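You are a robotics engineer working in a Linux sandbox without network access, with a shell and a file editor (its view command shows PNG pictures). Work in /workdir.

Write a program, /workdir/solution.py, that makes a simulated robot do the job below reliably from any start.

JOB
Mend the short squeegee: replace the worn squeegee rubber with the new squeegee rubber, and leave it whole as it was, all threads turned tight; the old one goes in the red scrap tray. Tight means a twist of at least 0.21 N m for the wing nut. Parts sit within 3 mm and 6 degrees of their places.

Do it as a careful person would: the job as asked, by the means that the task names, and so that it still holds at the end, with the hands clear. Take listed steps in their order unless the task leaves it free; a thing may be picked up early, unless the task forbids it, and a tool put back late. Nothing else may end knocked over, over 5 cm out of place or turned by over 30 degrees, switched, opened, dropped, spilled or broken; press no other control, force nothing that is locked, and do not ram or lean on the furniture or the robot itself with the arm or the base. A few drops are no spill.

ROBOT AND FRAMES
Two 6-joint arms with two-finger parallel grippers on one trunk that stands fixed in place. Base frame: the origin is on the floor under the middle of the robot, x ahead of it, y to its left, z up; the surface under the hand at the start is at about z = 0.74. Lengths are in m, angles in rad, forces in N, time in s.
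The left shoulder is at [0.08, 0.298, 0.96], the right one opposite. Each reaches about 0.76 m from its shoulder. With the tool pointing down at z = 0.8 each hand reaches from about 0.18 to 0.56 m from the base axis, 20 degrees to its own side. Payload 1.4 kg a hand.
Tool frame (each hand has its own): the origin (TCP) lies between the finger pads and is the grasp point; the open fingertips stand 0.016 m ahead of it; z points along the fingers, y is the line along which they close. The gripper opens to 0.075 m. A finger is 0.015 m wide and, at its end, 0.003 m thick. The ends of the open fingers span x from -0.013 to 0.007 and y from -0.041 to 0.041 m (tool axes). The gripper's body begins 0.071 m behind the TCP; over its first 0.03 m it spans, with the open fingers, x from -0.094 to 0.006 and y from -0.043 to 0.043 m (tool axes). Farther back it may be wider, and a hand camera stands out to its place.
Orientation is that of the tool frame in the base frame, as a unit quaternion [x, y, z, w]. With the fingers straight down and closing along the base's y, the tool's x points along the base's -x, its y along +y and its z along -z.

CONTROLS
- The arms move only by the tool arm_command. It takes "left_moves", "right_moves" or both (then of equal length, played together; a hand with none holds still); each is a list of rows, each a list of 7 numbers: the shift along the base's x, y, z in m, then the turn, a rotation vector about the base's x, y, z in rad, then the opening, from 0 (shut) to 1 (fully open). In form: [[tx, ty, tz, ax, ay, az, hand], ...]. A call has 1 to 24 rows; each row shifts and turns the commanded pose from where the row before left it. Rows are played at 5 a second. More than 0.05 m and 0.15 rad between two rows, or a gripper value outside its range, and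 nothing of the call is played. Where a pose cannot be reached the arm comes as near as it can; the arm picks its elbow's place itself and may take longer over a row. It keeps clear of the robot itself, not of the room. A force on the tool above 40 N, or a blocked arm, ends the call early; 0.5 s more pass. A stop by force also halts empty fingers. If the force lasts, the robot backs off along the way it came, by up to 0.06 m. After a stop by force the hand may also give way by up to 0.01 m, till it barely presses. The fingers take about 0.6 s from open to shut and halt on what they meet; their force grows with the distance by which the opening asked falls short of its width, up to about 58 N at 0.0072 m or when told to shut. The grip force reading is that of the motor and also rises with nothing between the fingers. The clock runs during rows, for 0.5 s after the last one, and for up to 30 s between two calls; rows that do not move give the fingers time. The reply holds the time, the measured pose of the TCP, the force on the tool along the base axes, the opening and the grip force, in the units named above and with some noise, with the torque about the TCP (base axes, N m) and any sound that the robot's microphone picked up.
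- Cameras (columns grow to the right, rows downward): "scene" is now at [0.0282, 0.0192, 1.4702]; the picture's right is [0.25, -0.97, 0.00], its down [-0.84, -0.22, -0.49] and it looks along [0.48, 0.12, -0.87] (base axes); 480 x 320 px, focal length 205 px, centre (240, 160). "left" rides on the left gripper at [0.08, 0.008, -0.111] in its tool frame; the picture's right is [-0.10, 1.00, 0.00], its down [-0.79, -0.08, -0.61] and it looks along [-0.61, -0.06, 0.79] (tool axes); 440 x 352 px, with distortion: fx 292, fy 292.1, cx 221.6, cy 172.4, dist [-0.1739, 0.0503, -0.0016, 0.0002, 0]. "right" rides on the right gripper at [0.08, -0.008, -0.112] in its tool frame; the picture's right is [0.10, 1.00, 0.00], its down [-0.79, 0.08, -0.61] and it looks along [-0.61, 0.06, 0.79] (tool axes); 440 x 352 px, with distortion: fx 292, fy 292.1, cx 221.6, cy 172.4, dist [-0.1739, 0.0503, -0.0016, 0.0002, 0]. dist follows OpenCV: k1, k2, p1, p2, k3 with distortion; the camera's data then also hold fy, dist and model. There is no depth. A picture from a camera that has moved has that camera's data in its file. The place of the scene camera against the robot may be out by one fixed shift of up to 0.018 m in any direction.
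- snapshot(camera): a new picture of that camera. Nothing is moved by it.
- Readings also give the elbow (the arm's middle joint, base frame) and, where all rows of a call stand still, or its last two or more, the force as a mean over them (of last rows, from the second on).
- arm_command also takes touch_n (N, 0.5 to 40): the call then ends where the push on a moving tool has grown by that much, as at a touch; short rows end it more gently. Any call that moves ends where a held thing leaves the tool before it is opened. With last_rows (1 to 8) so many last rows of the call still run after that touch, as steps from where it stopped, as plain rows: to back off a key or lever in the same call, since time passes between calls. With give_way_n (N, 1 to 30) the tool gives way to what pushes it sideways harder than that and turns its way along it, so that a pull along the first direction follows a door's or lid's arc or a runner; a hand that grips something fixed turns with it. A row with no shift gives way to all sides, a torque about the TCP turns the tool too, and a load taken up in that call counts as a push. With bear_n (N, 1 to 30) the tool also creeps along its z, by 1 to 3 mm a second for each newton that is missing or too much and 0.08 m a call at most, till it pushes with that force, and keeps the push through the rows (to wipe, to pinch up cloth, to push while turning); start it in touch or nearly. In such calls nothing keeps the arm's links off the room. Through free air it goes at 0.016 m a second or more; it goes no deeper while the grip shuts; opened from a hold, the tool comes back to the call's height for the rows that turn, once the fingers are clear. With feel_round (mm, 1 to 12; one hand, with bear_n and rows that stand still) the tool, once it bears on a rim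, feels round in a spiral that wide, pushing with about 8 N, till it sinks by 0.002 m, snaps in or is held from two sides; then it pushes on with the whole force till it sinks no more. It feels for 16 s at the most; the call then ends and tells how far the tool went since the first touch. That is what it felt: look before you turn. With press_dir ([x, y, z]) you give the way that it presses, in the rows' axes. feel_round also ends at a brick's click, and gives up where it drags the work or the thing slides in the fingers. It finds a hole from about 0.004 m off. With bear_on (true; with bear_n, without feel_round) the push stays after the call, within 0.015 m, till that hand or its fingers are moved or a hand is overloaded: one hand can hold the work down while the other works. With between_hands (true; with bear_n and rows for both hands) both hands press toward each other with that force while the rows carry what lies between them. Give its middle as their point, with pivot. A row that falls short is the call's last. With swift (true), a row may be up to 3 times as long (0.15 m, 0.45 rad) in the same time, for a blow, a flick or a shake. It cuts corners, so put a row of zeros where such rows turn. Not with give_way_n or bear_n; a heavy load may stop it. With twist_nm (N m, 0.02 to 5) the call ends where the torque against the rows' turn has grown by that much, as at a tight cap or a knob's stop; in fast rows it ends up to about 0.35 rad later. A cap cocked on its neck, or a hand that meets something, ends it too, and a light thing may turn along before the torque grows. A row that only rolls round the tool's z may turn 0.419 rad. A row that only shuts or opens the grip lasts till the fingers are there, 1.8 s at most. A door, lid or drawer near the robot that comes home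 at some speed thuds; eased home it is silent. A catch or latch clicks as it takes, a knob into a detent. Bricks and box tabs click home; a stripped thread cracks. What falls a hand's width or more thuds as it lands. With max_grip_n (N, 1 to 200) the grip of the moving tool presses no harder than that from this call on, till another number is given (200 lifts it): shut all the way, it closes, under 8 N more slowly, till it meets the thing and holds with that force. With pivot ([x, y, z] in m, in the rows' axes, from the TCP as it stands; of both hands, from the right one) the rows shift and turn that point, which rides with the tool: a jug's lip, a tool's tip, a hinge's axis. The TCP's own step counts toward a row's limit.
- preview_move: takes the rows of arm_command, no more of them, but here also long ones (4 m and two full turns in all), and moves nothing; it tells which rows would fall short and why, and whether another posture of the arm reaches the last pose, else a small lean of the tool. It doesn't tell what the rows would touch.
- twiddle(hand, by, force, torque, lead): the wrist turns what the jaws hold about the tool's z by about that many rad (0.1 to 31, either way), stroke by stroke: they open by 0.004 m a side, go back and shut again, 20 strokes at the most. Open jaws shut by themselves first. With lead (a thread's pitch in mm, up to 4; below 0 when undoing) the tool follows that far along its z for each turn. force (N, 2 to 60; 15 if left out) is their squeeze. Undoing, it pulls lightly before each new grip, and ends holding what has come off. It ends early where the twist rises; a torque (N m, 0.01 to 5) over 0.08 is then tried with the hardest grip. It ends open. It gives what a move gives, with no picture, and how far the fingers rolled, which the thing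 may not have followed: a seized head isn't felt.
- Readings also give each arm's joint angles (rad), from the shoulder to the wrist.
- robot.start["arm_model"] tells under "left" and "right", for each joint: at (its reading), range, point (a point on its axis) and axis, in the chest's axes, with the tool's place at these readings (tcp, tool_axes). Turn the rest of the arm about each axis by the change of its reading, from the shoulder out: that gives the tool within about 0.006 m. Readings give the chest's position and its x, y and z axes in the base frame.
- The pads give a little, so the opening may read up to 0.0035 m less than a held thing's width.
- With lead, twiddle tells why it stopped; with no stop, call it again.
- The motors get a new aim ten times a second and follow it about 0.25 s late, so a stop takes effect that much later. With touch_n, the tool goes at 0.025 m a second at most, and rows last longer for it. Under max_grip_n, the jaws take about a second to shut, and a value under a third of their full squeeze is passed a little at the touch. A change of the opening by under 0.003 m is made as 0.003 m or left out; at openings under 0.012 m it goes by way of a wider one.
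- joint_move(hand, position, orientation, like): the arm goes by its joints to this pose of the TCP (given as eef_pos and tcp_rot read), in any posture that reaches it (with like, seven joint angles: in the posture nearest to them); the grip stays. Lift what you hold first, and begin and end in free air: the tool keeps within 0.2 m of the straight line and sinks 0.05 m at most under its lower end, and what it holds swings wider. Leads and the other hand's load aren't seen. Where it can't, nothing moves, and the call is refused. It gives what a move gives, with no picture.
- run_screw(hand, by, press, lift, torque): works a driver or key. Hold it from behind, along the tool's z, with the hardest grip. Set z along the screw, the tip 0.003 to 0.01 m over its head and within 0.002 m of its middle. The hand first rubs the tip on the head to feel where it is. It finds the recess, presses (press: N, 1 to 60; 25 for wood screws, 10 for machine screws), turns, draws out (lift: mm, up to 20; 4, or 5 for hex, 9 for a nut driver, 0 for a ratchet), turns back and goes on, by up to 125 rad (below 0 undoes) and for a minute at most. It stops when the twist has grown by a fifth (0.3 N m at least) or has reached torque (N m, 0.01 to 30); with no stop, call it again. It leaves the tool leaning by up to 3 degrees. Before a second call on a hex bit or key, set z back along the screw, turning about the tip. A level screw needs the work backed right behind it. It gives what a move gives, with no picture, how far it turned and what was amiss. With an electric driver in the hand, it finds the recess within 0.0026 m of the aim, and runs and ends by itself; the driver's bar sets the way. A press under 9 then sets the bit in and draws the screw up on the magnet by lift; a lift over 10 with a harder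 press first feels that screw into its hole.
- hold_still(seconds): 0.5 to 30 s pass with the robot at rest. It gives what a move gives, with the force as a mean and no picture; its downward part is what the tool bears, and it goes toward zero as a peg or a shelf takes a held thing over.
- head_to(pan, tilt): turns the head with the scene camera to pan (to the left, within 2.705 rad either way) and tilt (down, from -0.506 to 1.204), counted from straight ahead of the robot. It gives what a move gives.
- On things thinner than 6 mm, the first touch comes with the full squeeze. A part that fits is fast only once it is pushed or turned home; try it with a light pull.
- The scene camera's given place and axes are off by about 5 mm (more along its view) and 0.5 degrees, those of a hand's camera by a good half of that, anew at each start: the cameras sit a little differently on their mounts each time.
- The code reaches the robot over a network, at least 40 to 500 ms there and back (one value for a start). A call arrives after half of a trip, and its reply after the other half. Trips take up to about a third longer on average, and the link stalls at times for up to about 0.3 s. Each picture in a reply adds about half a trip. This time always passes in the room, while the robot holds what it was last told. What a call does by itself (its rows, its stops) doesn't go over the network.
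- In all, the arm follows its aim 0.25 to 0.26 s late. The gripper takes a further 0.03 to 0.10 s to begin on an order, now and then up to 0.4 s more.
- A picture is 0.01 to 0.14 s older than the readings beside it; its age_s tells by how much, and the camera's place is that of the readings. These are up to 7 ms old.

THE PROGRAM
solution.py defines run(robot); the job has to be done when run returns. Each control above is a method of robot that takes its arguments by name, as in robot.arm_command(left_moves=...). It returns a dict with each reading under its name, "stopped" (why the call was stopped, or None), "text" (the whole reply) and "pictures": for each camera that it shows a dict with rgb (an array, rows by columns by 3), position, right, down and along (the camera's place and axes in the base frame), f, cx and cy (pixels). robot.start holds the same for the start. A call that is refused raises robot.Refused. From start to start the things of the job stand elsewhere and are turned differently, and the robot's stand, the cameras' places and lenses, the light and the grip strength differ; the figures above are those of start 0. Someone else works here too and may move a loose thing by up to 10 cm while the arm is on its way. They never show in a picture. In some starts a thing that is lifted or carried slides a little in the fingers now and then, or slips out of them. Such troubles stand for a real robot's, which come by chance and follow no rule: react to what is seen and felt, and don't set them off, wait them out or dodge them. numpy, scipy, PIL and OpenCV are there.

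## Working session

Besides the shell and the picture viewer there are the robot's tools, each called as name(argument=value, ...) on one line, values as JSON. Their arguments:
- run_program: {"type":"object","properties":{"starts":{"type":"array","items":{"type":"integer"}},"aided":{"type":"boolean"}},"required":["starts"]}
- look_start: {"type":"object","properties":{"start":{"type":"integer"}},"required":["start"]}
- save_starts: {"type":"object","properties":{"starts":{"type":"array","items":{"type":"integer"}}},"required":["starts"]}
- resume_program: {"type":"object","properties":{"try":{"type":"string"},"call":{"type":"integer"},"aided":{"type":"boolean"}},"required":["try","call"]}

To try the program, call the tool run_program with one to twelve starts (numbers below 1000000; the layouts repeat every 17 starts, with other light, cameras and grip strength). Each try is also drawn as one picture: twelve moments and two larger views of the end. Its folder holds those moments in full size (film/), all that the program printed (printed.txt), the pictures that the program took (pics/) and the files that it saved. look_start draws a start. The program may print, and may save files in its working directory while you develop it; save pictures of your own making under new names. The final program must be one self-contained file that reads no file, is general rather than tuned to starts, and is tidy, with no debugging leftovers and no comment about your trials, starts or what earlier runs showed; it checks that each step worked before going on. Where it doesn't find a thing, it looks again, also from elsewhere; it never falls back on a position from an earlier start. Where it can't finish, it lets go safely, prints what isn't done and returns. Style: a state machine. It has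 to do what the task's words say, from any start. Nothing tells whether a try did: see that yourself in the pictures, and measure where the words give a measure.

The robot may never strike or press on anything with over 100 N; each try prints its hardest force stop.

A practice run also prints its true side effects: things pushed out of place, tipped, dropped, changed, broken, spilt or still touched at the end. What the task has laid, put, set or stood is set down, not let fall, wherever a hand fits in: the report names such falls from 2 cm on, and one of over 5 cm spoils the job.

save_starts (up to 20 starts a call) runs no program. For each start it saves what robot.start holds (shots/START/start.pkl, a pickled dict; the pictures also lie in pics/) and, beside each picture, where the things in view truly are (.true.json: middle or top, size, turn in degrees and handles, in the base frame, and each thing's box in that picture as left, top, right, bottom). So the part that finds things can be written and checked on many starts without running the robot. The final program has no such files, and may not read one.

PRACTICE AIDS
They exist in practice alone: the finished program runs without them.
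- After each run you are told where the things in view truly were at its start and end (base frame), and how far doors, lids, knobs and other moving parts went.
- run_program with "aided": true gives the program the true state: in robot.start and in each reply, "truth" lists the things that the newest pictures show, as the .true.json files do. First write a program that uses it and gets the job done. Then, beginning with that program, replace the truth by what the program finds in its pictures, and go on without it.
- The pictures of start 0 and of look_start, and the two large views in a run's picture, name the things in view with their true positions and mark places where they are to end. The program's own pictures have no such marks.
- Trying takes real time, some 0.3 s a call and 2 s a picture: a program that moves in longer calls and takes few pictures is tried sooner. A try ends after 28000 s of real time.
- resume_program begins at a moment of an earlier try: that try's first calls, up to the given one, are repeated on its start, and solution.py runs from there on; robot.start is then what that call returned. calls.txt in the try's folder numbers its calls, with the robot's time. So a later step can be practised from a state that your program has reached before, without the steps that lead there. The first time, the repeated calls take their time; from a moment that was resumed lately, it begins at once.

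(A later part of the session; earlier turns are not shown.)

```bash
    A shot is (view, image that is high inside the outline, outline as a function of the frame, hidden
    pixels or None); place gives the frame from parameters that are expected within spread of zero.
    Returns the parameters and the share of the outline in view that was found."""
    x = np.zeros(len(spread) + 1)
    for reach in reaches:
        seen, expected = [], 0
        for view, image, shape, hidden in shots:
            outline = shape(place(x))
            uv, normal = outline_pixels(view, place(x), outline)
            visible = view.inside(uv, 3)
            if hidden is not None:
                visible &= sample(hidden, uv[None])[0] == 0
            edge, ok = find_edges(image, uv, normal, reach, least)
            ok &= visible
            expected += visible.sum()
            seen.append((view, outline[0][ok], edge[ok], normal[ok]))

        def misses(y):
            T = place(y)
            return np.concatenate([((v.pixels(apply(T, P)) - e) * n).sum(1) + y[-1] for v, P, e, n in seen])

        scale, prior = max(0.3, reach / 8), np.r_[spread, 0.3]
        for _ in range(4):
            r = misses(x)
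            J = np.stack([(misses(x + e) - r) / 1e-3 for e in np.diag(prior) * 1e-3], 1)
            w = 1 / (1 + (r / scale) ** 2) / (2 * scale) ** 2
            x = x - prior * np.linalg.solve((J.T * w) @ J + np.eye(len(x)), (J.T * w) @ r + x / prior)
    return x[:-1], (abs(misses(x)) < 0.8).sum() / max(expected, 20)


def box_shape(view, half):
    return lambda T: box_outline(apply(inv(T), view.eye), half)


def darkness(view):
    return -np.minimum(view.rgb[..., 0], 130).astype(np.float32)


EOF
cat > src/c_board.py <<'EOF'
# ---------------------------------------------------------------- the board as a landmark

class Board:
    """A top view of the board's grain and specks, made from the hands' pictures; it tells where a camera is."""
    STEP, BLOCK, BLOCKS = 0.0007, 16, (30, 74)
    CORNER = np.array([-0.2, -0.41, 0.0])

    def __init__(self):
        self.views = []
        self.map = None
        i, j = np.meshgrid(*((np.arange(n) + 0.5) * self.BLOCK - 0.5 for n in self.BLOCKS), indexing="ij")
        self.centres = self.CORNER + np.stack([i, j, 0 * i], -1) * self.STEP

    def top_view(self, view):
        """The fine pattern of the wood in a picture, where it is valid, and its first block; or None."""
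        uv = view.pixels(self.centres)
        seen = (cv2.remap(view.wood, uv.astype(np.float32), None, cv2.INTER_NEAREST) > 0)
        seen &= np.linalg.norm(self.centres - view.eye, axis=-1) < 0.45
        if not seen.any():
            return None
        at = np.argwhere(seen)
        lo, hi = np.maximum(at.min(0) - 1, 0), np.minimum(at.max(0) + 2, self.BLOCKS)
        uv = view.grid(frame(self.CORNER + np.r_[lo, 0] * self.BLOCK * self.STEP), (hi - lo) * self.BLOCK, self.STEP)
        mask = cv2.remap(view.wood, uv, None, cv2.INTER_NEAREST).astype(np.float32)
        image = cv2.remap(view.log, uv, None, cv2.INTER_LINEAR) * mask[..., None]
        fine, broad = (cv2.GaussianBlur(image, (0, 0), s) / np.maximum(cv2.GaussianBlur(mask, (0, 0), s), 1e-3)[..., None]
                       for s in (1.3, 4.0))
        return (fine - broad) * mask[..., None], cv2.erode(mask, disk(3)), lo

    def shifts(self, A, B):
        """Block by block, the normal equations for the shift between two top views; or None."""
        if A is None or B is None:
            return None
        lo = np.maximum(A[2], B[2])
        size = np.minimum(*(X[2] + np.array(X[1].shape) // self.BLOCK for X in (A, B))) - lo
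        if size.min() < 1:
            return None
        cut_a, cut_b = (tuple(slice(s * self.BLOCK, (s + n) * self.BLOCK) for s, n in zip(lo - X[2], size)) for X in (A, B))
        mask, a, b = A[1][cut_a] * B[1][cut_b], A[0][cut_a], B[0][cut_b]
        if mask.sum() < 2000:
            return None

        def mean(X):
            X = X[..., 0] + X[..., 1] + X[..., 2] if X.ndim == 3 else X
            return cv2.resize(X * mask, size[::-1].tolist(), interpolation=cv2.INTER_AREA).astype(float)

        filled, aa, bb = mean(mask), mean(a * a), mean(b * b)
        likeness = mean(a * b) / np.sqrt(aa * bb + 1e-14)
        ka, kb = (np.kron((e + 1e-7) ** -0.5, np.ones((self.BLOCK,) * 2)).astype(np.float32)[..., None] for e in (aa, bb))
        gx, gy = ((cv2.Sobel(a, -1, *d) * ka + cv2.Sobel(b, -1, *d) * kb) / 16 for d in ((0, 1), (1, 0)))
        diff, ok = a * ka - b * kb, (filled > 0.3) & (likeness > 0.55)
        if ok.sum() < 8:
            return None
        weight, xy = (filled * 6 / (1.02 - likeness))[ok, None], mean(gx * gy)
        H = np.stack([mean(gx * gx), xy, xy, mean(gy * gy)], -1)[ok] * weight / self.STEP ** 2
        r = np.stack([mean(gx * diff), mean(gy * diff)], -1)[ok] * weight / self.STEP
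        return self.centres[tuple((np.argwhere(ok) + lo).T)], H.reshape(-1, 2, 2), r, ok.sum() / (filled > 0.3).sum()

    @staticmethod
    def solve(terms, spread, pull):
        """Robust least squares over terms (columns, J, H, r), with a prior toward pull."""
        x = np.zeros(len(spread))
        for _ in range(4):
            A, g = np.diag(spread ** -2.0), pull / spread ** 2
            for columns, J, H, r in terms:
                e = r - np.einsum("nab,nb->na", H, J @ x[columns])
                miss = (e * np.linalg.solve(H + 1e3 * np.eye(2), e[..., None])[..., 0]).sum(1)
                Jw = J / (1 + miss / (2 * np.median(miss) + 1))[:, None, None]
                A[np.ix_(columns, columns)] += np.einsum("nai,naj->ij", Jw, H @ J)
                g[columns] += np.einsum("nai,na->i", Jw, r)
            x = np.linalg.solve(A, g)
        return x

    def draw(self):
        shape = tuple(n * self.BLOCK for n in self.BLOCKS)
        total, weights = np.zeros(shape + (3,), np.float32), np.zeros(shape, np.float32)
        for view in self.views:
            image, mask, lo = self.top_view(view)
            blocks = tuple(slice(s, s + n // self.BLOCK) for s, n in zip(lo, mask.shape))
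            cut = tuple(slice(s.start * self.BLOCK, s.stop * self.BLOCK) for s in blocks)
            d = np.linalg.norm(self.centres[blocks] - view.eye, axis=-1)
            sharp = cv2.resize(((view.eye[2] / d) ** 2 * (0.25 / d) ** 4).astype(np.float32), mask.shape[::-1])
            weight = sharp * mask * cv2.blur(mask, (9, 9))
            total[cut] += image * weight[..., None]
            weights[cut] += weight
        self.map = total / np.maximum(weights, 1e-9)[..., None], (weights > 0).astype(np.float32), np.zeros(2, int)

    def match_specks(self, view, reach):
        """Corrects the camera's pose roughly, from specks that are sought within reach."""
        top = self.top_view(view)
        if top is None:
            return
        image, mask, known, known_mask = (cv2.resize(X, None, fx=0.5, fy=0.5, interpolation=cv2.INTER_AREA)
                                          for X in (top[0] * top[1][..., None], top[1], *self.map[:2]))
        lo, pad, h = top[2] * self.BLOCK // 2, int(reach / self.STEP / 2) + 1, 8
        known = cv2.copyMakeBorder(known, pad, pad, pad, pad, cv2.BORDER_CONSTANT, value=0)
        corner = cv2.cornerMinEigenVal(image.mean(2), 7) * (cv2.blur(mask, (9, 9)) > 0.9) * (cv2.blur(mask, (17, 17)) > 0.7)
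        corner *= known_mask[lo[0]:lo[0] + mask.shape[0], lo[1]:lo[1] + mask.shape[1]] > 0.5
        corner[:h] = corner[-h - 1:] = corner[:, :h] = corner[:, -h - 1:] = 0
        peaks = np.argwhere((corner == cv2.dilate(corner, disk(6))) & (corner > 0))
        pairs = []
        for i, j in sorted(peaks.tolist(), key=lambda p: -corner[p[0], p[1]])[:60]:
            patch, (a, b) = image[i - h:i + h + 1, j - h:j + h + 1], lo + (i, j)
            window = known[a - h:a + h + 1 + 2 * pad, b - h:b + h + 1 + 2 * pad]
            energy = cv2.boxFilter((window ** 2).sum(2), -1, (2 * h + 1,) * 2, normalize=False)[h:-h, h:-h]
            own = (patch ** 2).sum()
            fit = cv2.matchTemplate(window, patch, cv2.TM_CCORR) / np.sqrt(np.maximum(energy, 0.3 * own) * own)
            _, best, _, (db, da) = cv2.minMaxLoc(fit)
            if best > 0.55:
                pairs.append(((a, b, -0.25), (a + da - pad, b + db - pad, -0.25)))
        if len(pairs) < 6:
            return
        here, there = self.CORNER + (np.array(pairs).transpose(1, 0, 2) * 2 + 0.5) * self.STEP
        _, agree = cv2.estimateAffine2D(here[:, :2] * 1e3, there[:, :2] * 1e3, ransacReprojThreshold=1.5 + reach * 80)
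        if agree is None or agree.sum() < 6:
            return
        weight, uv, moved = agree[:, 0].astype(float), view.pixels(here), np.zeros(6)
        firm = np.repeat([2 / reach, 0.5 / reach], 3) ** 2
        for k in range(8):
            P = view.hit(uv)
            miss, J = (there - P)[:, :2] / 0.001, view.slide(P) / 0.001
            if k > 1:
                weight = 1 / (1 + (miss ** 2).sum(1) / 2) ** 2
            d = np.linalg.solve(np.einsum("n,nai,naj->ij", weight, J, J) + np.diag(firm),
                                np.einsum("n,nai,na->i", weight, J, miss) - moved * firm)
            view.T, moved = nudged(view.T, d), moved + d

    def locate(self, view, reach):
        """Finds the camera's pose from a guess that is good to about reach. Tells whether it did."""
        for r in (reach, 0.008) if reach > 0.012 else (reach,):
            view.mark_wood(0.002 + r / 4)
            self.match_specks(view, r)
        view.mark_wood(0.002)
        moved = np.zeros(6)
        for _ in range(10):
            found = self.shifts(self.top_view(view), self.map)
            if found is None:
                return False
            J = view.slide(found[0])
            d = self.solve([(np.arange(6), J, *found[1:3])], np.repeat([0.003, 0.015], 3), -moved)
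            view.T, moved = nudged(view.T, d), moved + d
            if abs(J @ d).mean() < 1.5e-5:
                break
        view.quality = len(found[0]), found[3]
        return len(found[0]) >= 30 and found[3] > 0.6

    def adjust(self, rounds):
        """Makes the poses of all the map's pictures agree with each other."""
        n = len(self.views)
        for _ in range(rounds if n > 1 else 0):
            tops, terms = [self.top_view(v) for v in self.views], []
            for a in range(n):
                for b in range(a):
                    found = self.shifts(tops[a], tops[b])
                    if found is not None:
                        J = np.concatenate([self.views[a].slide(found[0]), -self.views[b].slide(found[0])], 2)
                        terms.append((np.r_[6 * a:6 * a + 6, 6 * b:6 * b + 6], J, *found[1:3]))
            x = self.solve(terms, np.tile(np.repeat([0.01, 0.05], 3), n), np.zeros(6 * n)).reshape(n, 6)
            for view, d in zip(self.views, x):
                view.T = nudged(view.T, d)
            if abs(x[:, :3]).max() < 1e-4:
                break
        self.draw()

    def rebase(self, origin, scale=1.0):
        """Makes the frame origin the work frame, and scale the unit of length."""
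        for view in self.views:
            view.T = inv(origin) @ view.T
            view.T[:3, 3] /= scale
            view.mark_wood(0.002)
        self.draw()


EOF
cat > src/d_arm.py <<'EOF'
# ---------------------------------------------------------------- the arms

class Chain:
    """The joints of one arm; its tool frames lie between the fingertips."""

    def __init__(self, model, chest):
        self.used = [i for i, axis in enumerate(model["axis"]) if np.linalg.norm(axis) > 0.5]
        self.at = np.array(model["at"])[self.used]
        self.range = np.array(model["range"])[self.used]
        self.points = apply(chest, np.array(model["point"])[self.used])
        self.axes = unit(np.array(model["axis"], float)[self.used]) @ chest[:3, :3].T
        axes = Rotation.from_matrix(np.array(model["tool_axes"]).T).as_matrix()
        self.tool = chest @ frame(model["tcp"], axes) @ frame((0, 0, TIP))

    def forward(self, q):
        T, axes, points = np.eye(4), [], []
        for axis, point, angle in zip(self.axes, self.points, q - self.at):
            axes.append(T[:3, :3] @ axis)
            points.append(apply(T, point))
            R = turn(axis * angle)
            T = T @ frame(point - R @ point, R)
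        T = T @ self.tool
        return T, np.c_[np.cross(axes, T[:3, 3] - points), axes].T

    def inverse(self, T, q):
        """The joint angles for T, from the guess q, and whether they reach it."""
        for _ in range(40):
            now, J = self.forward(q)
            e = gap(T, now)
            if abs(e).max() < 2e-5:
                return q, True
            step = np.linalg.solve(J.T @ J + 2e-6 * np.eye(6), J.T @ e)
            q = q + step * min(1.0, 0.4 / abs(step).max())
            q[2] = max(q[2], 0.05)
        return q, False


class Hand:
    """One arm. It learns from its pictures how its true poses differ from its readings."""
    # Joint offsets, sag of three joints, the work frame's place, the tool's seat against its camera.
    SPREAD = np.r_[[0.04] * 6, [0.04] * 3, [0.02] * 3, 0.004, 0.004, 0.06, [0.0008] * 3, [0.005] * 3]

    def __init__(self, robot, side):
        self.robot, self.side = robot, side
        self.sign = 1 if side == "left" else -1
        start = robot.start
        self.chain = Chain(start["arm_model"][side], frame(start["chest position"], np.array(start["chest axes"]).T))
        self.note(start)
        self.opening = self.width
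        self.aim = self.read
        self.work = frame((0, 0, -BOARD_TOP))
        self.mount = inv(self.read) @ View(start["pictures"][side]).read
        self.camera_shift = np.eye(4)
        self.errors = np.zeros(len(self.SPREAD))
        self.trim = np.zeros(6)
        self.sights = []
        self.tone = None
        self.pose = None
        self.take_pose()

    def note(self, reply):
        def value(name):
            return reply[f"{self.side}_{name}"]

        self.reply = reply
        self.read = frame(value("eef_pos"), Rotation.from_quat(value("tcp_rot")).as_matrix()) @ frame((0, 0, TIP))
        self.q = np.array(value("joint angles"))[self.chain.used]
        self.width, self.squeeze = value("width"), value("gripper_force")
        self.force = np.array(reply.get(f"{self.side}_mean force", value("ft_force")))
        self.moment = np.array(value("moment"))

    # -- readings and true poses

    def bend(self, J):
        return self.errors[:6] + np.r_[0, self.errors[6:9] * J[2, 1:4], 0, 0]

    def model(self, read, q):
        """The true pose at a reading, and its derivative by the errors."""
        plain, J = self.chain.forward(q)
        bent, K = self.chain.forward(q + self.bend(J))
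        outer = twist(self.errors[9:15]) @ self.work
        T = outer @ bent @ inv(plain) @ read @ twist(self.errors[15:])
        K = np.kron(np.eye(2), outer[:3, :3]) @ K
        lever = np.eye(6)
        lever[:3, 3:] = np.cross(T[:3, 3], np.eye(3))
        return T, np.c_[K, K[:, 1:4] * J[2, 1:4], lever, np.kron(np.eye(2), T[:3, :3])]

    def reading_for(self, T, q):
        """The reading at which the tool truly is at T, its joint angles, and whether the arm gets there."""
        bent = inv(twist(self.errors[9:15]) @ self.work) @ T @ inv(twist(self.errors[15:]))
        q, reached = self.chain.inverse(bent, q)
        now, J = self.chain.forward(q)
        q = q - self.bend(J)
        return self.chain.forward(q)[0] @ inv(now) @ bent, q, reached

    def believed(self):
        return self.model(self.read, self.q)[0]

    def learn(self, rounds=2):
        noise = np.repeat([0.001, 0.003], 3)
        for _ in range(rounds):
            A, g = np.diag(self.SPREAD ** -2.0), -self.errors / self.SPREAD ** 2
            for k, (view, q) in enumerate(self.sights):
                T, J = self.model(view.read @ inv(self.mount), q)
                e = gap(self.tool_in(view), T) / noise
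                J = J / noise[:, None]
                weight = 1 / (1 + e @ e / 30) if k < len(self.sights) - 1 and len(self.sights) > 8 else 1.0
                A, g = A + weight * J.T @ J, g + weight * J.T @ e
            self.errors = self.errors + np.linalg.solve(A, g)

    def tool_in(self, view):
        return view.T @ inv(self.mount) @ self.camera_shift

    def picture(self):
        """A picture, with the camera's pose as the readings suggest it."""
        view = View(self.robot.snapshot(camera=self.side)["pictures"][self.side])
        view.T = self.model(view.read @ inv(self.mount), self.q)[0] @ inv(self.camera_shift) @ self.mount
        view.tone = self.tone
        return view

    def calibrate_camera(self, view):
        """Finds where the fingertips are before the camera. Tells whether it did."""
        saved, outline = view.T, finger_outline(self.width)
        view.T = self.mount
        image = -np.minimum(view.rgb.max(2), 130).astype(np.float32)
        uv, normal = outline_pixels(view, np.eye(4), outline)
        steps = np.stack(np.meshgrid(*[np.arange(-20, 21)] * 2), -1).reshape(-1, 1, 2)
        contrast = sample(image, uv + steps - 2 * normal) - sample(image, uv + steps + 2 * normal)
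        best = steps[np.argmax(np.clip(contrast, -30, 30).sum(1)), 0]
        guess = frame(self.mount[:3, :2] @ (best / view.f) * inv(self.mount)[2, 3])
        x, share = fit_outline([(view, image, lambda T: outline, None)], lambda y: guess @ twist(y),
                               np.repeat([0.004, 0.004], 3), (5, 3, 2, 2))
        view.T = saved
        if share > 0.75:
            self.camera_shift = guess @ twist(x)
        return share > 0.75

    def guess_joints(self, pose):
        shoulder = apply(self.work, self.chain.points[0])
        bearing = np.arctan2(pose[1] - shoulder[1], pose[0] - shoulder[0])
        return np.array([-self.sign * (bearing - yaw_of(self.work)), 0.7, 1.3, 1.1, np.pi / 2, self.sign * (pose[3] - bearing)])

    def margin(self, pose):
        """How far the joints stay from their limits and the elbow from straight; below zero, out of reach."""
        _, q, reached = self.reading_for(tool_frame(pose), self.guess_joints(pose))
        spare = np.minimum(q - self.chain.range[:, 0], self.chain.range[:, 1] - q) - 0.05
        return min(spare.min(), (spare[2] - 0.1) / 4) if reached else -1.0

    # -- moving

    def take_pose(self):
        """Goes on from where the tool is."""
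        T = self.believed()
        near = self.sign * self.q[5] - self.sign * self.q[0] + yaw_of(self.work)
        yaw = near + wrap(yaw_of(T) - near)
        lean = np.arctan2(T[:2, 2] @ (np.cos(yaw), np.sin(yaw)), -T[2, 2])
        self.pose, self.aim, self.trim = np.r_[T[:3, 3], yaw, lean], self.read, np.zeros(6)

    def send(self, rows, **options):
        """Plays rows. Returns why they ended early, or None."""
        for k in range(0, len(rows), 24):
            self.note(self.robot.arm_command(**{f"{self.side}_moves": np.asarray(rows[k:k + 24]).tolist()}, **options))
            why = self.reply["stopped"] or ("out of reach" if "out of reach" in self.reply["text"] else None)
            if why:
                self.take_pose()
                return why
        return None

    def rows_to(self, pose, trim, pace, spin):
        delta, q, rows = pose - self.pose, self.q, []
        n = int(np.ceil(max(np.linalg.norm(delta[:3]) / pace, np.linalg.norm(delta[3:]) / spin, 1)))
        aims = [self.reading_for(nudged(tool_frame(self.pose), self.trim), q)[0]]
        for s in np.arange(1, n + 1) / n:
            aim, q, _ = self.reading_for(nudged(tool_frame(self.pose + s * delta), self.trim + s * (trim - self.trim)), q)
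            aims.append(aim)
        tcp = [aim @ frame((0, 0, -TIP)) for aim in aims]
        lag = gap(tcp[0], self.aim @ frame((0, 0, -TIP)))
        last = self.aim @ frame((0, 0, -TIP))
        for k in range(1, n + 1):
            target = nudged(tcp[k], -lag * (1 - k / n))
            step = gap(target, last)
            parts = int(np.ceil(max(np.linalg.norm(step[:3]) / 0.049, np.linalg.norm(step[3:]) / max(0.149, spin * 1.04), 1)))
            rows += [np.r_[step / parts, min(1.0, self.opening / FULL_OPEN)]] * parts
            last = target
        self.pose, self.trim, self.aim = pose, trim, aims[-1]
        return rows

    def move(self, *poses, trim=None, pace=0.035, spin=0.14, rest=0, **options):
        """Goes through the poses in straight lines. Returns why it ended early, or None."""
        rows = []
        for pose in poses:
            rows += self.rows_to(np.array(pose, float), self.trim if trim is None else trim, pace, spin)
        rows += [np.r_[np.zeros(6), rows[-1][6]]] * rest
        if spin > 0.15:
            options["swift"] = True
        return self.send(rows, **options)

    def jaws(self, opening, **options):
        self.opening = opening
        return self.send([np.r_[np.zeros(6), min(1.0, opening / FULL_OPEN)]], **options)

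    def shifted(self, x=0.0, y=0.0, z=0.0, yaw=0.0):
        return self.pose + (x, y, z, yaw, 0)


EOF
cat > src/e_cell.py <<'EOF'
# ---------------------------------------------------------------- the workplace

class Cell:
    """The two hands, the board's map, and looking."""

    def __init__(self, robot):
        self.robot = robot
        self.hands = [Hand(robot, "left"), Hand(robot, "right")]
        self.board = Board()

    def other(self, hand):
        return self.hands[hand is self.hands[0]]

    def park(self, hand):
        """Takes a hand up and aside."""
        p = apply(twist(hand.errors[9:15]) @ hand.work, (0.24, 0.36 * hand.sign, BOARD_TOP + 0.19))
        up = hand.pose.copy()
        up[2] = max(up[2], 0.1)
        hand.move(up, (*p, yaw_of(hand.work), 0), trim=np.zeros(6), pace=0.045)

    def find_squeegee_from_afar(self):
        """Sets the work frame roughly, from the head's camera."""
        for head in (None, (0.0, 1.0), (0.35, 0.95), (-0.35, 0.95), (0.0, 0.7)):
            if head:
                self.robot.head_to(pan=head[0], tilt=head[1])
            view = View(self.robot.snapshot(camera="scene")["pictures"]["scene"])
            view.T = frame((0, 0, -BOARD_TOP)) @ view.read
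            ground = np.stack(np.meshgrid(np.linspace(0.2, 0.65, 40), np.linspace(-0.4, 0.4, 60), 0), -1).reshape(-1, 3)
            uv = view.pixels(ground)
            ground, (u, v) = ground[view.inside(uv)], uv[view.inside(uv)].round().astype(int).T
            bright = view.lightness[v, u] > np.percentile(view.lightness[v, u], 60) - 0.3
            warm = view.warmth[v, u] > np.percentile(view.warmth[v, u][bright], 10) + 0.2
            if (bright & warm).sum() < 50:
                continue
            view.tone = view.tone_at(ground[bright & warm])
            T, fit = find_pattern(view, BAR_TOP, (0.42, 0.0), 0.35, np.arange(-45, 46, 3) * DEG, SQUEEGEE_PATTERN, 0.003)
            print(f"head camera: squeegee at {T[:2, 3].round(3)}, fit {fit:.2f}")
            if fit > 0.3:
                for hand in self.hands:
                    hand.work = inv(frame((0, 0, BOARD_TOP - BAR_TOP)) @ T)
                    hand.take_pose()
                return
        raise Trouble("the squeegee was not found")

    def rebase(self, origin, scale=1.0):
        self.board.rebase(origin, scale)
        for hand in self.hands:
            hand.work = inv(origin) @ hand.work
            hand.learn(3)
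            hand.take_pose()

    def centre_on_bar(self, reaches):
        """Ties the work frame and its scale to the clamp bar as it lies on the studs."""
        views = [v for v in self.board.views if v.inside(v.pixels([(0, -0.03, BAR_TOP), (0, 0.03, BAR_TOP)])).any()]

        def place(x):
            return flat_frame(x[0], x[1], 0, x[2]) @ np.diag([1 + x[3]] * 3 + [1]) @ frame((0, 0, BAR_TOP - BAR_HALF[2]))

        shots = [(v, darkness(v), box_shape(v, BAR_HALF), v.fingers) for v in views]
        x, share = fit_outline(shots, place, (0.004, 0.004, 0.03, 0.03), reaches)
        print(f"bar: off by {(x[:2] * 1000).round(1)} mm, {x[2] / DEG:.2f} degrees, scale {x[3] * 100:.2f} %, share {share:.2f}")
        if share < 0.4:
            raise Trouble("the clamp bar was not made out")
        self.rebase(flat_frame(x[0], x[1], 0, x[2]), 1 + x[3])

    def finger_mask(self, hand, view):
        T, mask = hand.tool_in(view), np.zeros((view.h, view.w), np.uint8)
        for s in (-1, 1):
            for (z0, back0, thick0), (z1, back1, thick1) in (((0.001, -0.007, 0.004), (-0.02, -0.025, 0.008)),
                                                             ((-0.02, -0.025, 0.008), (-0.07, -0.07, 0.03))):
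                P = [(x, s * (hand.width / 2 + y), z) for z, back, thick in ((z0, back0, thick0), (z1, back1, thick1))
                     for x in (back, 0.007) for y in (-0.0005, thick)]
                cv2.fillConvexPoly(mask, cv2.convexHull(view.pixels(apply(T, P)).round().astype(np.int32)), 1)
        mask[int(view.pixels(apply(T, (0.007, 0, -0.058)))[1]):] = 1
        return cv2.dilate(mask, disk(2))

    def within_reach(self, hand, pose):
        """The pose, drawn toward the shoulder as far as needed."""
        pose, shoulder = np.array(pose, float), apply(hand.work, hand.chain.points[0])
        for _ in range(20):
            if hand.margin(pose) > 0.03:
                break
            pose[:2] += 0.015 * unit(shoulder[:2] - pose[:2])
        return pose

    def survey(self):
        """Maps the board with both hands' cameras, and learns the arms' errors on the way."""
        front = np.stack(np.meshgrid(np.linspace(-0.14, -0.05, 20), np.linspace(-0.3, 0.3, 60), 0), -1).reshape(-1, 3)
        first = max(self.hands, key=lambda h: h.margin((-0.06, 0, 0.15, 0, 0)))
        for hand in (first, self.other(first)):
            s, calibrated = hand.sign, False
            for k, (x, y, z, yaw) in enumerate([(-0.07, 0.03, 0.15, 0), (-0.07, 0.1, 0.14, -40), (-0.03, 0.06, 0.11, -90),
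                                                (-0.05, 0.2, 0.12, -80), (-0.07, 0.24, 0.13, 0), (-0.01, 0.14, 0.08, 30),
                                                (-0.085, 0.08, 0.07, 0), (-0.085, 0.0, 0.07, -90)]):
                hand.move(self.within_reach(hand, (x, s * y, z, s * yaw * DEG, 0)), rest=1)
                view = hand.picture()
                if hand.tone is None:
                    view.tone = hand.tone = view.tone_at(front)
                if k >= 6 and not calibrated:
                    calibrated = hand.calibrate_camera(view)
                view.fingers = self.finger_mask(hand, view)
                if not self.board.views:
                    T, fit = find_pattern(view, BAR_TOP, (0, 0), 0.07, np.arange(-12, 12.1, 1) * DEG, SQUEEGEE_PATTERN, 0.001)
                    print(f"hand camera: squeegee at {T[:2, 3].round(3)}, fit {fit:.2f}")
                    if fit < 0.3:
                        continue
                    view.T = inv(frame((0, 0, -BAR_TOP)) @ T) @ view.T
                    view.mark_wood(0.006)
                elif not self.board.locate(view, 0.06 if len(hand.sights) < 3 else 0.025):
                    print("survey: picture not placed", hand.side, k)
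                    continue
                self.board.views.append(view)
                hand.sights.append((view, hand.q))
                self.board.adjust(3 if len(self.board.views) < 5 else 0)
                if len(self.board.views) == 3:
                    self.centre_on_bar((12, 8, 5, 3, 2))
                hand.learn(3)
            if not calibrated or len(hand.sights) < 5:
                raise Trouble(f"the {hand.side} hand could not find its bearings")
            if hand is first:
                self.park(hand)
        self.board.adjust(4)
        self.centre_on_bar((4, 2, 2))

    def look(self, hand):
        """A picture with its true pose, or None where the board does not tell it."""
        view = hand.picture()
        guess = view.T
        for reach in (0.008, 0.02):
            view.T = guess
            if self.board.locate(view, reach) and np.linalg.norm(gap(view.T, guess) * np.repeat([1, 0.2], 3)) < 0.015:
                view.fingers = self.finger_mask(hand, view)
                view.tool = hand.tool_in(view)
                return view
        return None


EOF
cat > build.sh <<'EOF'
#!/bin/bash
cd /workdir; cat src/[a-y]_*.py > core.py
EOF
chmod +x build.sh; ./build.sh
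cat > devlib.py <<'EOF'
import sys, pickle, time, traceback, builtins
sys.path.insert(0,'/workdir')
import numpy as np
np.set_printoptions(suppress=True,linewidth=170,precision=2)
import core
from core import *
_f=open('dev.txt','w')
def log(*a):
    _f.write(' '.join(str(x) for x in a)+'\n'); _f.flush()
core.print=log
class Spy:
    """Wraps the robot; logs calls."""
    def __init__(s,robot): s._r=robot; s.start=robot.start; s.Refused=robot.Refused; s.n=0; s.truth=None; s.clock=0
    def __getattr__(s,name):
        f=getattr(s._r,name)
        def g(**kw):
            r=f(**kw); s.n+=1
            if 'truth' in r and r['truth']: s.truth=r['truth']
            s.clock=r.get('clock',s.clock)
            return r
        return g
def things(robot,*names):
    return [(t['name'][:9],t['centre'],t['yaw'],t['tilt']) for t in (robot.truth or []) if 'centre' in t and any(n in t['name'] for n in names)]
def show(tag,h):
    T=h.believed()
    log(f'[{h.robot.n}] {tag} t={h.robot.clock} bel',T[:3,3]*1e3,'yaw %.1f'%(yaw_of(T)/DEG),'F',h.force,'M',h.moment,'w',h.width,h.squeeze,h.reply['stopped'] or '',extra(h.reply))
def extra(r):
    skip=('left_','right_','chest','head','clock','stopped','text','truth','pictures','left joints','right joints')
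    return {k:v for k,v in r.items() if not k.startswith(skip)} or ''
def strip(cell):
    for h in cell.hands: h.robot=None
    cell.robot=None
def save(cell,name='state.pkl'):
    r=cell.robot; strip(cell); pickle.dump(cell,open(name,'wb')); attach(cell,r); log('SAVED',name,'after call',r.n)
def attach(cell,robot):
    cell.robot=robot
    for h in cell.hands: h.robot=robot
def load(path,robot):
    cell=pickle.load(open(path,'rb')); attach(cell,robot); return cell
def guarded(f):
    def run(robot):
        try: f(Spy(robot))
        except Exception: log(traceback.format_exc()); print('EXC')
    return run
EOF
cat > solution.py <<'EOF'
import sys; sys.path.insert(0,'/workdir')
from devlib import *
@guarded
def run(robot):
    c=Cell(robot)
    for h in c.hands: c.park(h)
    c.find_squeegee_from_afar()
    t=time.process_time()
    c.survey()
    log('cpu',time.process_time()-t,robot.clock)
    for h in c.hands:
        log(h.side,'shift',h.camera_shift[:3,3]*1e3,'dq',h.errors[:6]/DEG,'sag',h.errors[6:9]*100,'origin',inv(twist(h.errors[9:15])@h.work)[:3,3]*1e3,h.errors[15:18]*1e3)
        for v,q in h.sights: log('   ',gap(h.tool_in(v),h.model(v.read@inv(h.mount),q)[0])*np.repeat([1e3,1/DEG],3),getattr(v,'quality',''))
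    cv2.imwrite('map.png',np.clip(128+c.board.map[0][::-1,::-1,::-1]*600,0,255).astype(np.uint8))
    for h in c.hands: c.park(h)
    save(c)
EOF
```

```text
(no output)
```

run_program(starts=[0,1], aided=true)

```text
start 0: the program ran to its end; ended at 64 s after 38 calls; force stops 0; side effects: none; picture: runs/006_start0/film.png
truly, at the start (base frame, m): new squeegee rubber middle [0.419, 0.345, 0.761], turned -90.0 degrees; clamp bar middle [0.405, 0.11, 0.768], turned -90.0 degrees; wing nut middle [0.405, 0.155, 0.781], turned -90.0 degrees; wing nut middle [0.405, 0.065, 0.781], turned -90.0 degrees; worn squeegee rubber middle [0.393, 0.11, 0.759], turned -90.0 degrees; red scrap tray top [0.425, -0.13, 0.753], turned -90.0 degrees; red scrap tray middle [0.425, -0.13, 0.761], turned -90.0 degrees; squeegee work board middle [0.375, 0.11, 0.748], turned -90.0 degrees; squeegee holder middle [0.429, 0.11, 0.767], turned -90.0 degrees; squeegee leaflet middle [0.679, 0.192, 0.873], turned -103.0 degrees
truly, at the end (base frame, m): new squeegee rubber middle [0.419, 0.345, 0.761], turned -90.0 degrees; clamp bar middle [0.405, 0.11, 0.768], turned -90.0 degrees; wing nut middle [0.405, 0.155, 0.781], turned -90.0 degrees; wing nut middle [0.405, 0.065, 0.781], turned -90.0 degrees; worn squeegee rubber middle [0.393, 0.11, 0.759], turned -90.0 degrees; red scrap tray top [0.425, -0.13, 0.753], turned -90.0 degrees; squeegee work board middle [0.375, 0.11, 0.748], turned -90.0 degrees; red scrap tray middle [0.425, -0.13, 0.761], turned -90.0 degrees; squeegee holder middle [0.429, 0.11, 0.767], turned -90.0 degrees; printed yellow t-shirt middle [0.441, 0.72, 0.775], its own corners (two of the hem, then the upper outer ends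) [[0.522, 0.715, 0.742], [0.446, 0.697, 0.741], [0.425, 0.818, 0.741], [0.502, 0.647, 0.743]], the middle of its top edge [0.349, 0.773, 0.742], 17% lying open

start 1: the program ran to its end; ended at 58 s after 38 calls; force stops 0; side effects: none; picture: runs/006_start1/film.png
truly, at the start (base frame, m): new squeegee rubber middle [0.369, 0.295, 0.761], turned -90.0 degrees; clamp bar middle [0.355, 0.06, 0.768], turned -90.0 degrees; wing nut middle [0.355, 0.105, 0.781], turned -90.0 degrees; wing nut middle [0.355, 0.015, 0.781], turned -90.0 degrees; worn squeegee rubber middle [0.343, 0.06, 0.759], turned -90.0 degrees; red scrap tray top [0.375, -0.18, 0.753], turned -90.0 degrees; squeegee work board middle [0.325, 0.06, 0.748], turned -90.0 degrees; squeegee holder middle [0.379, 0.06, 0.767], turned -90.0 degrees; red scrap tray middle [0.375, -0.18, 0.761], turned -90.0 degrees; squeegee leaflet middle [0.632, 0.076, 0.873], turned -97.0 degrees
truly, at the end (base frame, m): new squeegee rubber middle [0.369, 0.295, 0.761], turned -90.0 degrees; clamp bar middle [0.355, 0.06, 0.768], turned -90.0 degrees; wing nut middle [0.355, 0.105, 0.781], turned -90.0 degrees; wing nut middle [0.355, 0.015, 0.781], turned -90.0 degrees; worn squeegee rubber middle [0.343, 0.06, 0.759], turned -90.0 degrees; red scrap tray top [0.375, -0.18, 0.753], turned -90.0 degrees; red scrap tray middle [0.375, -0.18, 0.761], turned -90.0 degrees; squeegee work board middle [0.325, 0.06, 0.748], turned -90.0 degrees; squeegee holder middle [0.379, 0.06, 0.767], turned -90.0 degrees; printed yellow t-shirt middle [0.391, 0.67, 0.775], its own corners (two of the hem, then the upper outer ends) [[0.471, 0.666, 0.742], [0.396, 0.647, 0.741], [0.374, 0.768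, 0.741], [0.452, 0.597, 0.743]], the middle of its top edge [0.299, 0.723, 0.742], 17% lying open
```

```bash
cd /workdir; cat runs/006*/dev.txt
```

```text
head camera: squeegee at [0.41 0.09], fit 0.76
hand camera: squeegee at [ 0. -0.], fit 0.76
bar: off by [-10.9   2.2] mm, -1.70 degrees, scale -0.96 %, share 0.72
bar: off by [0.2 0.9] mm, 0.05 degrees, scale -0.88 %, share 0.67
cpu 8.925093536 56.2
left shift [-1.72  0.48 -1.48] dq [ 0.53 -0.44  1.47  1.82  2.28  4.29] sag [-1.04  0.58 -0.31] origin [388.95  95.52 746.73] [-0.08 -0.05 -0.01]
    [-0.25 -0.34 -0.24  0.   -0.14 -0.08] 
    [-0.25 -0.06 -0.21  0.07 -0.01  0.04] (197, np.float64(0.7665369649805448))
    [-0.46  0.62  0.15  0.12  0.    0.2 ] (215, np.float64(0.8704453441295547))
    [ 0.13 -0.58  0.32 -0.18  0.    0.01] (271, np.float64(0.8495297805642633))
    [ 0.56 -0.26  0.44 -0.2  -0.12 -0.19] (262, np.float64(0.9357142857142857))
    [-0.33  0.29  0.4  -0.12  0.02 -0.14] (230, np.float64(0.9504132231404959))
    [ 0.18  0.31 -0.34  0.09  0.12  0.02] (305, np.float64(0.9104477611940298))
    [ 0.43  0.03 -0.51  0.18 -0.2   0.14] (226, np.float64(0.8528301886792453))
right shift [-3.48  0.2   0.69] dq [-0.76  0.21  0.2   0.55 -2.19  0.18] sag [-2.58  1.38  0.93] origin [399.45  98.72 747.87] [0.19 0.53 0.01]
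    [-0.23 -0.24 -0.08 -0.04 -0.13  0.11] (410, np.float64(0.9276018099547512))
    [-1.14  0.77 -0.93 -0.11  0.08  0.09] (314, np.float64(0.9181286549707602))
    [ 0.67 -0.26  0.42  0.06 -0.03 -0.22] (313, np.float64(0.9152046783625731))
    [-0.13  0.36 -0.32  0.02  0.08 -0.1 ] (259, np.float64(0.9119718309859155))
    [-0.15  1.26  0.27  0.12 -0.06  0.17] (175, np.float64(0.9259259259259259))
    [ 0.73 -0.48  1.46  0.17 -0.06 -0.01] (128, np.float64(0.9411764705882353))
    [ 0.07 -0.81 -0.12 -0.13  0.01  0.03] (307, np.float64(0.9303030303030303))
    [ 0.17 -0.61 -0.7  -0.09 -0.06 -0.05] (269, np.float64(0.9307958477508651))
SAVED state.pkl after call 38
head camera: squeegee at [0.34 0.06], fit 0.73
hand camera: squeegee at [0.01 0.01], fit 0.63
bar: off by [12.   0.5] mm, 0.21 degrees, scale 1.14 %, share 0.83
bar: off by [-0.  -0.1] mm, -0.02 degrees, scale 0.03 %, share 0.82
cpu 9.158439559000001 50.2
left shift [ 3.02  1.63 -3.13] dq [ 0.19 -0.17  0.28 -1.43  0.41 -6.01] sag [-2.6   0.78 -0.01] origin [356.2   63.   744.56] [ 0.6   0.31 -0.02]
    [-0.55 -0.34  0.12  0.12 -0.06 -0.22] 
    [-0.51 -0.49 -0.06  0.12  0.01 -0.01] (244, np.float64(0.7922077922077922))
    [ 0.28  0.47  0.09  0.09 -0.06  0.28] (224, np.float64(0.764505119453925))
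    [ 0.13 -0.27  0.24 -0.24 -0.01  0.14] (242, np.float64(0.8231292517006803))
    [ 0.38 -0.32  0.55 -0.26 -0.05 -0.4 ] (227, np.float64(0.8937007874015748))
    [-0.18  0.45  0.29 -0.11 -0.05 -0.09] (227, np.float64(0.9380165289256198))
    [-0.4   0.26 -0.39  0.04  0.    0.04] (299, np.float64(0.8591954022988506))
    [ 0.82  0.25 -0.83  0.16 -0.2   0.25] (226, np.float64(0.8129496402877698))
right shift [-0.39 -1.07  0.6 ] dq [ 0.67  0.27  0.25 -0.53  1.89 -3.93] sag [-0.32  1.    0.55] origin [353.64  59.29 745.12] [ 1.1   0.49 -0.03]
    [-0.45  0.77  0.24  0.02 -0.06  0.14] (345, np.float64(0.8801020408163265))
    [-0.94  0.07 -0.46 -0.19 -0.05 -0.06] (303, np.float64(0.8440111420612814))
    [ 0.66 -1.06 -0.01 -0.06 -0.02 -0.36] (306, np.float64(0.864406779661017))
    [ 0.06 -0.22 -0.3   0.08  0.11 -0.05] (266, np.float64(0.8338557993730408))
    [-0.05  0.28  0.06  0.07 -0.07  0.43] (178, np.float64(0.8317757009345794))
    [ 0.62 -0.19  0.74  0.09  0.04  0.22] (145, np.float64(0.8950617283950617))
    [-0.34  0.03  0.44 -0.07  0.01 -0.03] (309, np.float64(0.8442622950819673))
    [ 0.43  0.32 -0.69  0.05 -0.05 -0.25] (275, np.float64(0.8814102564102564))
SAVED state.pkl after call 38
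```

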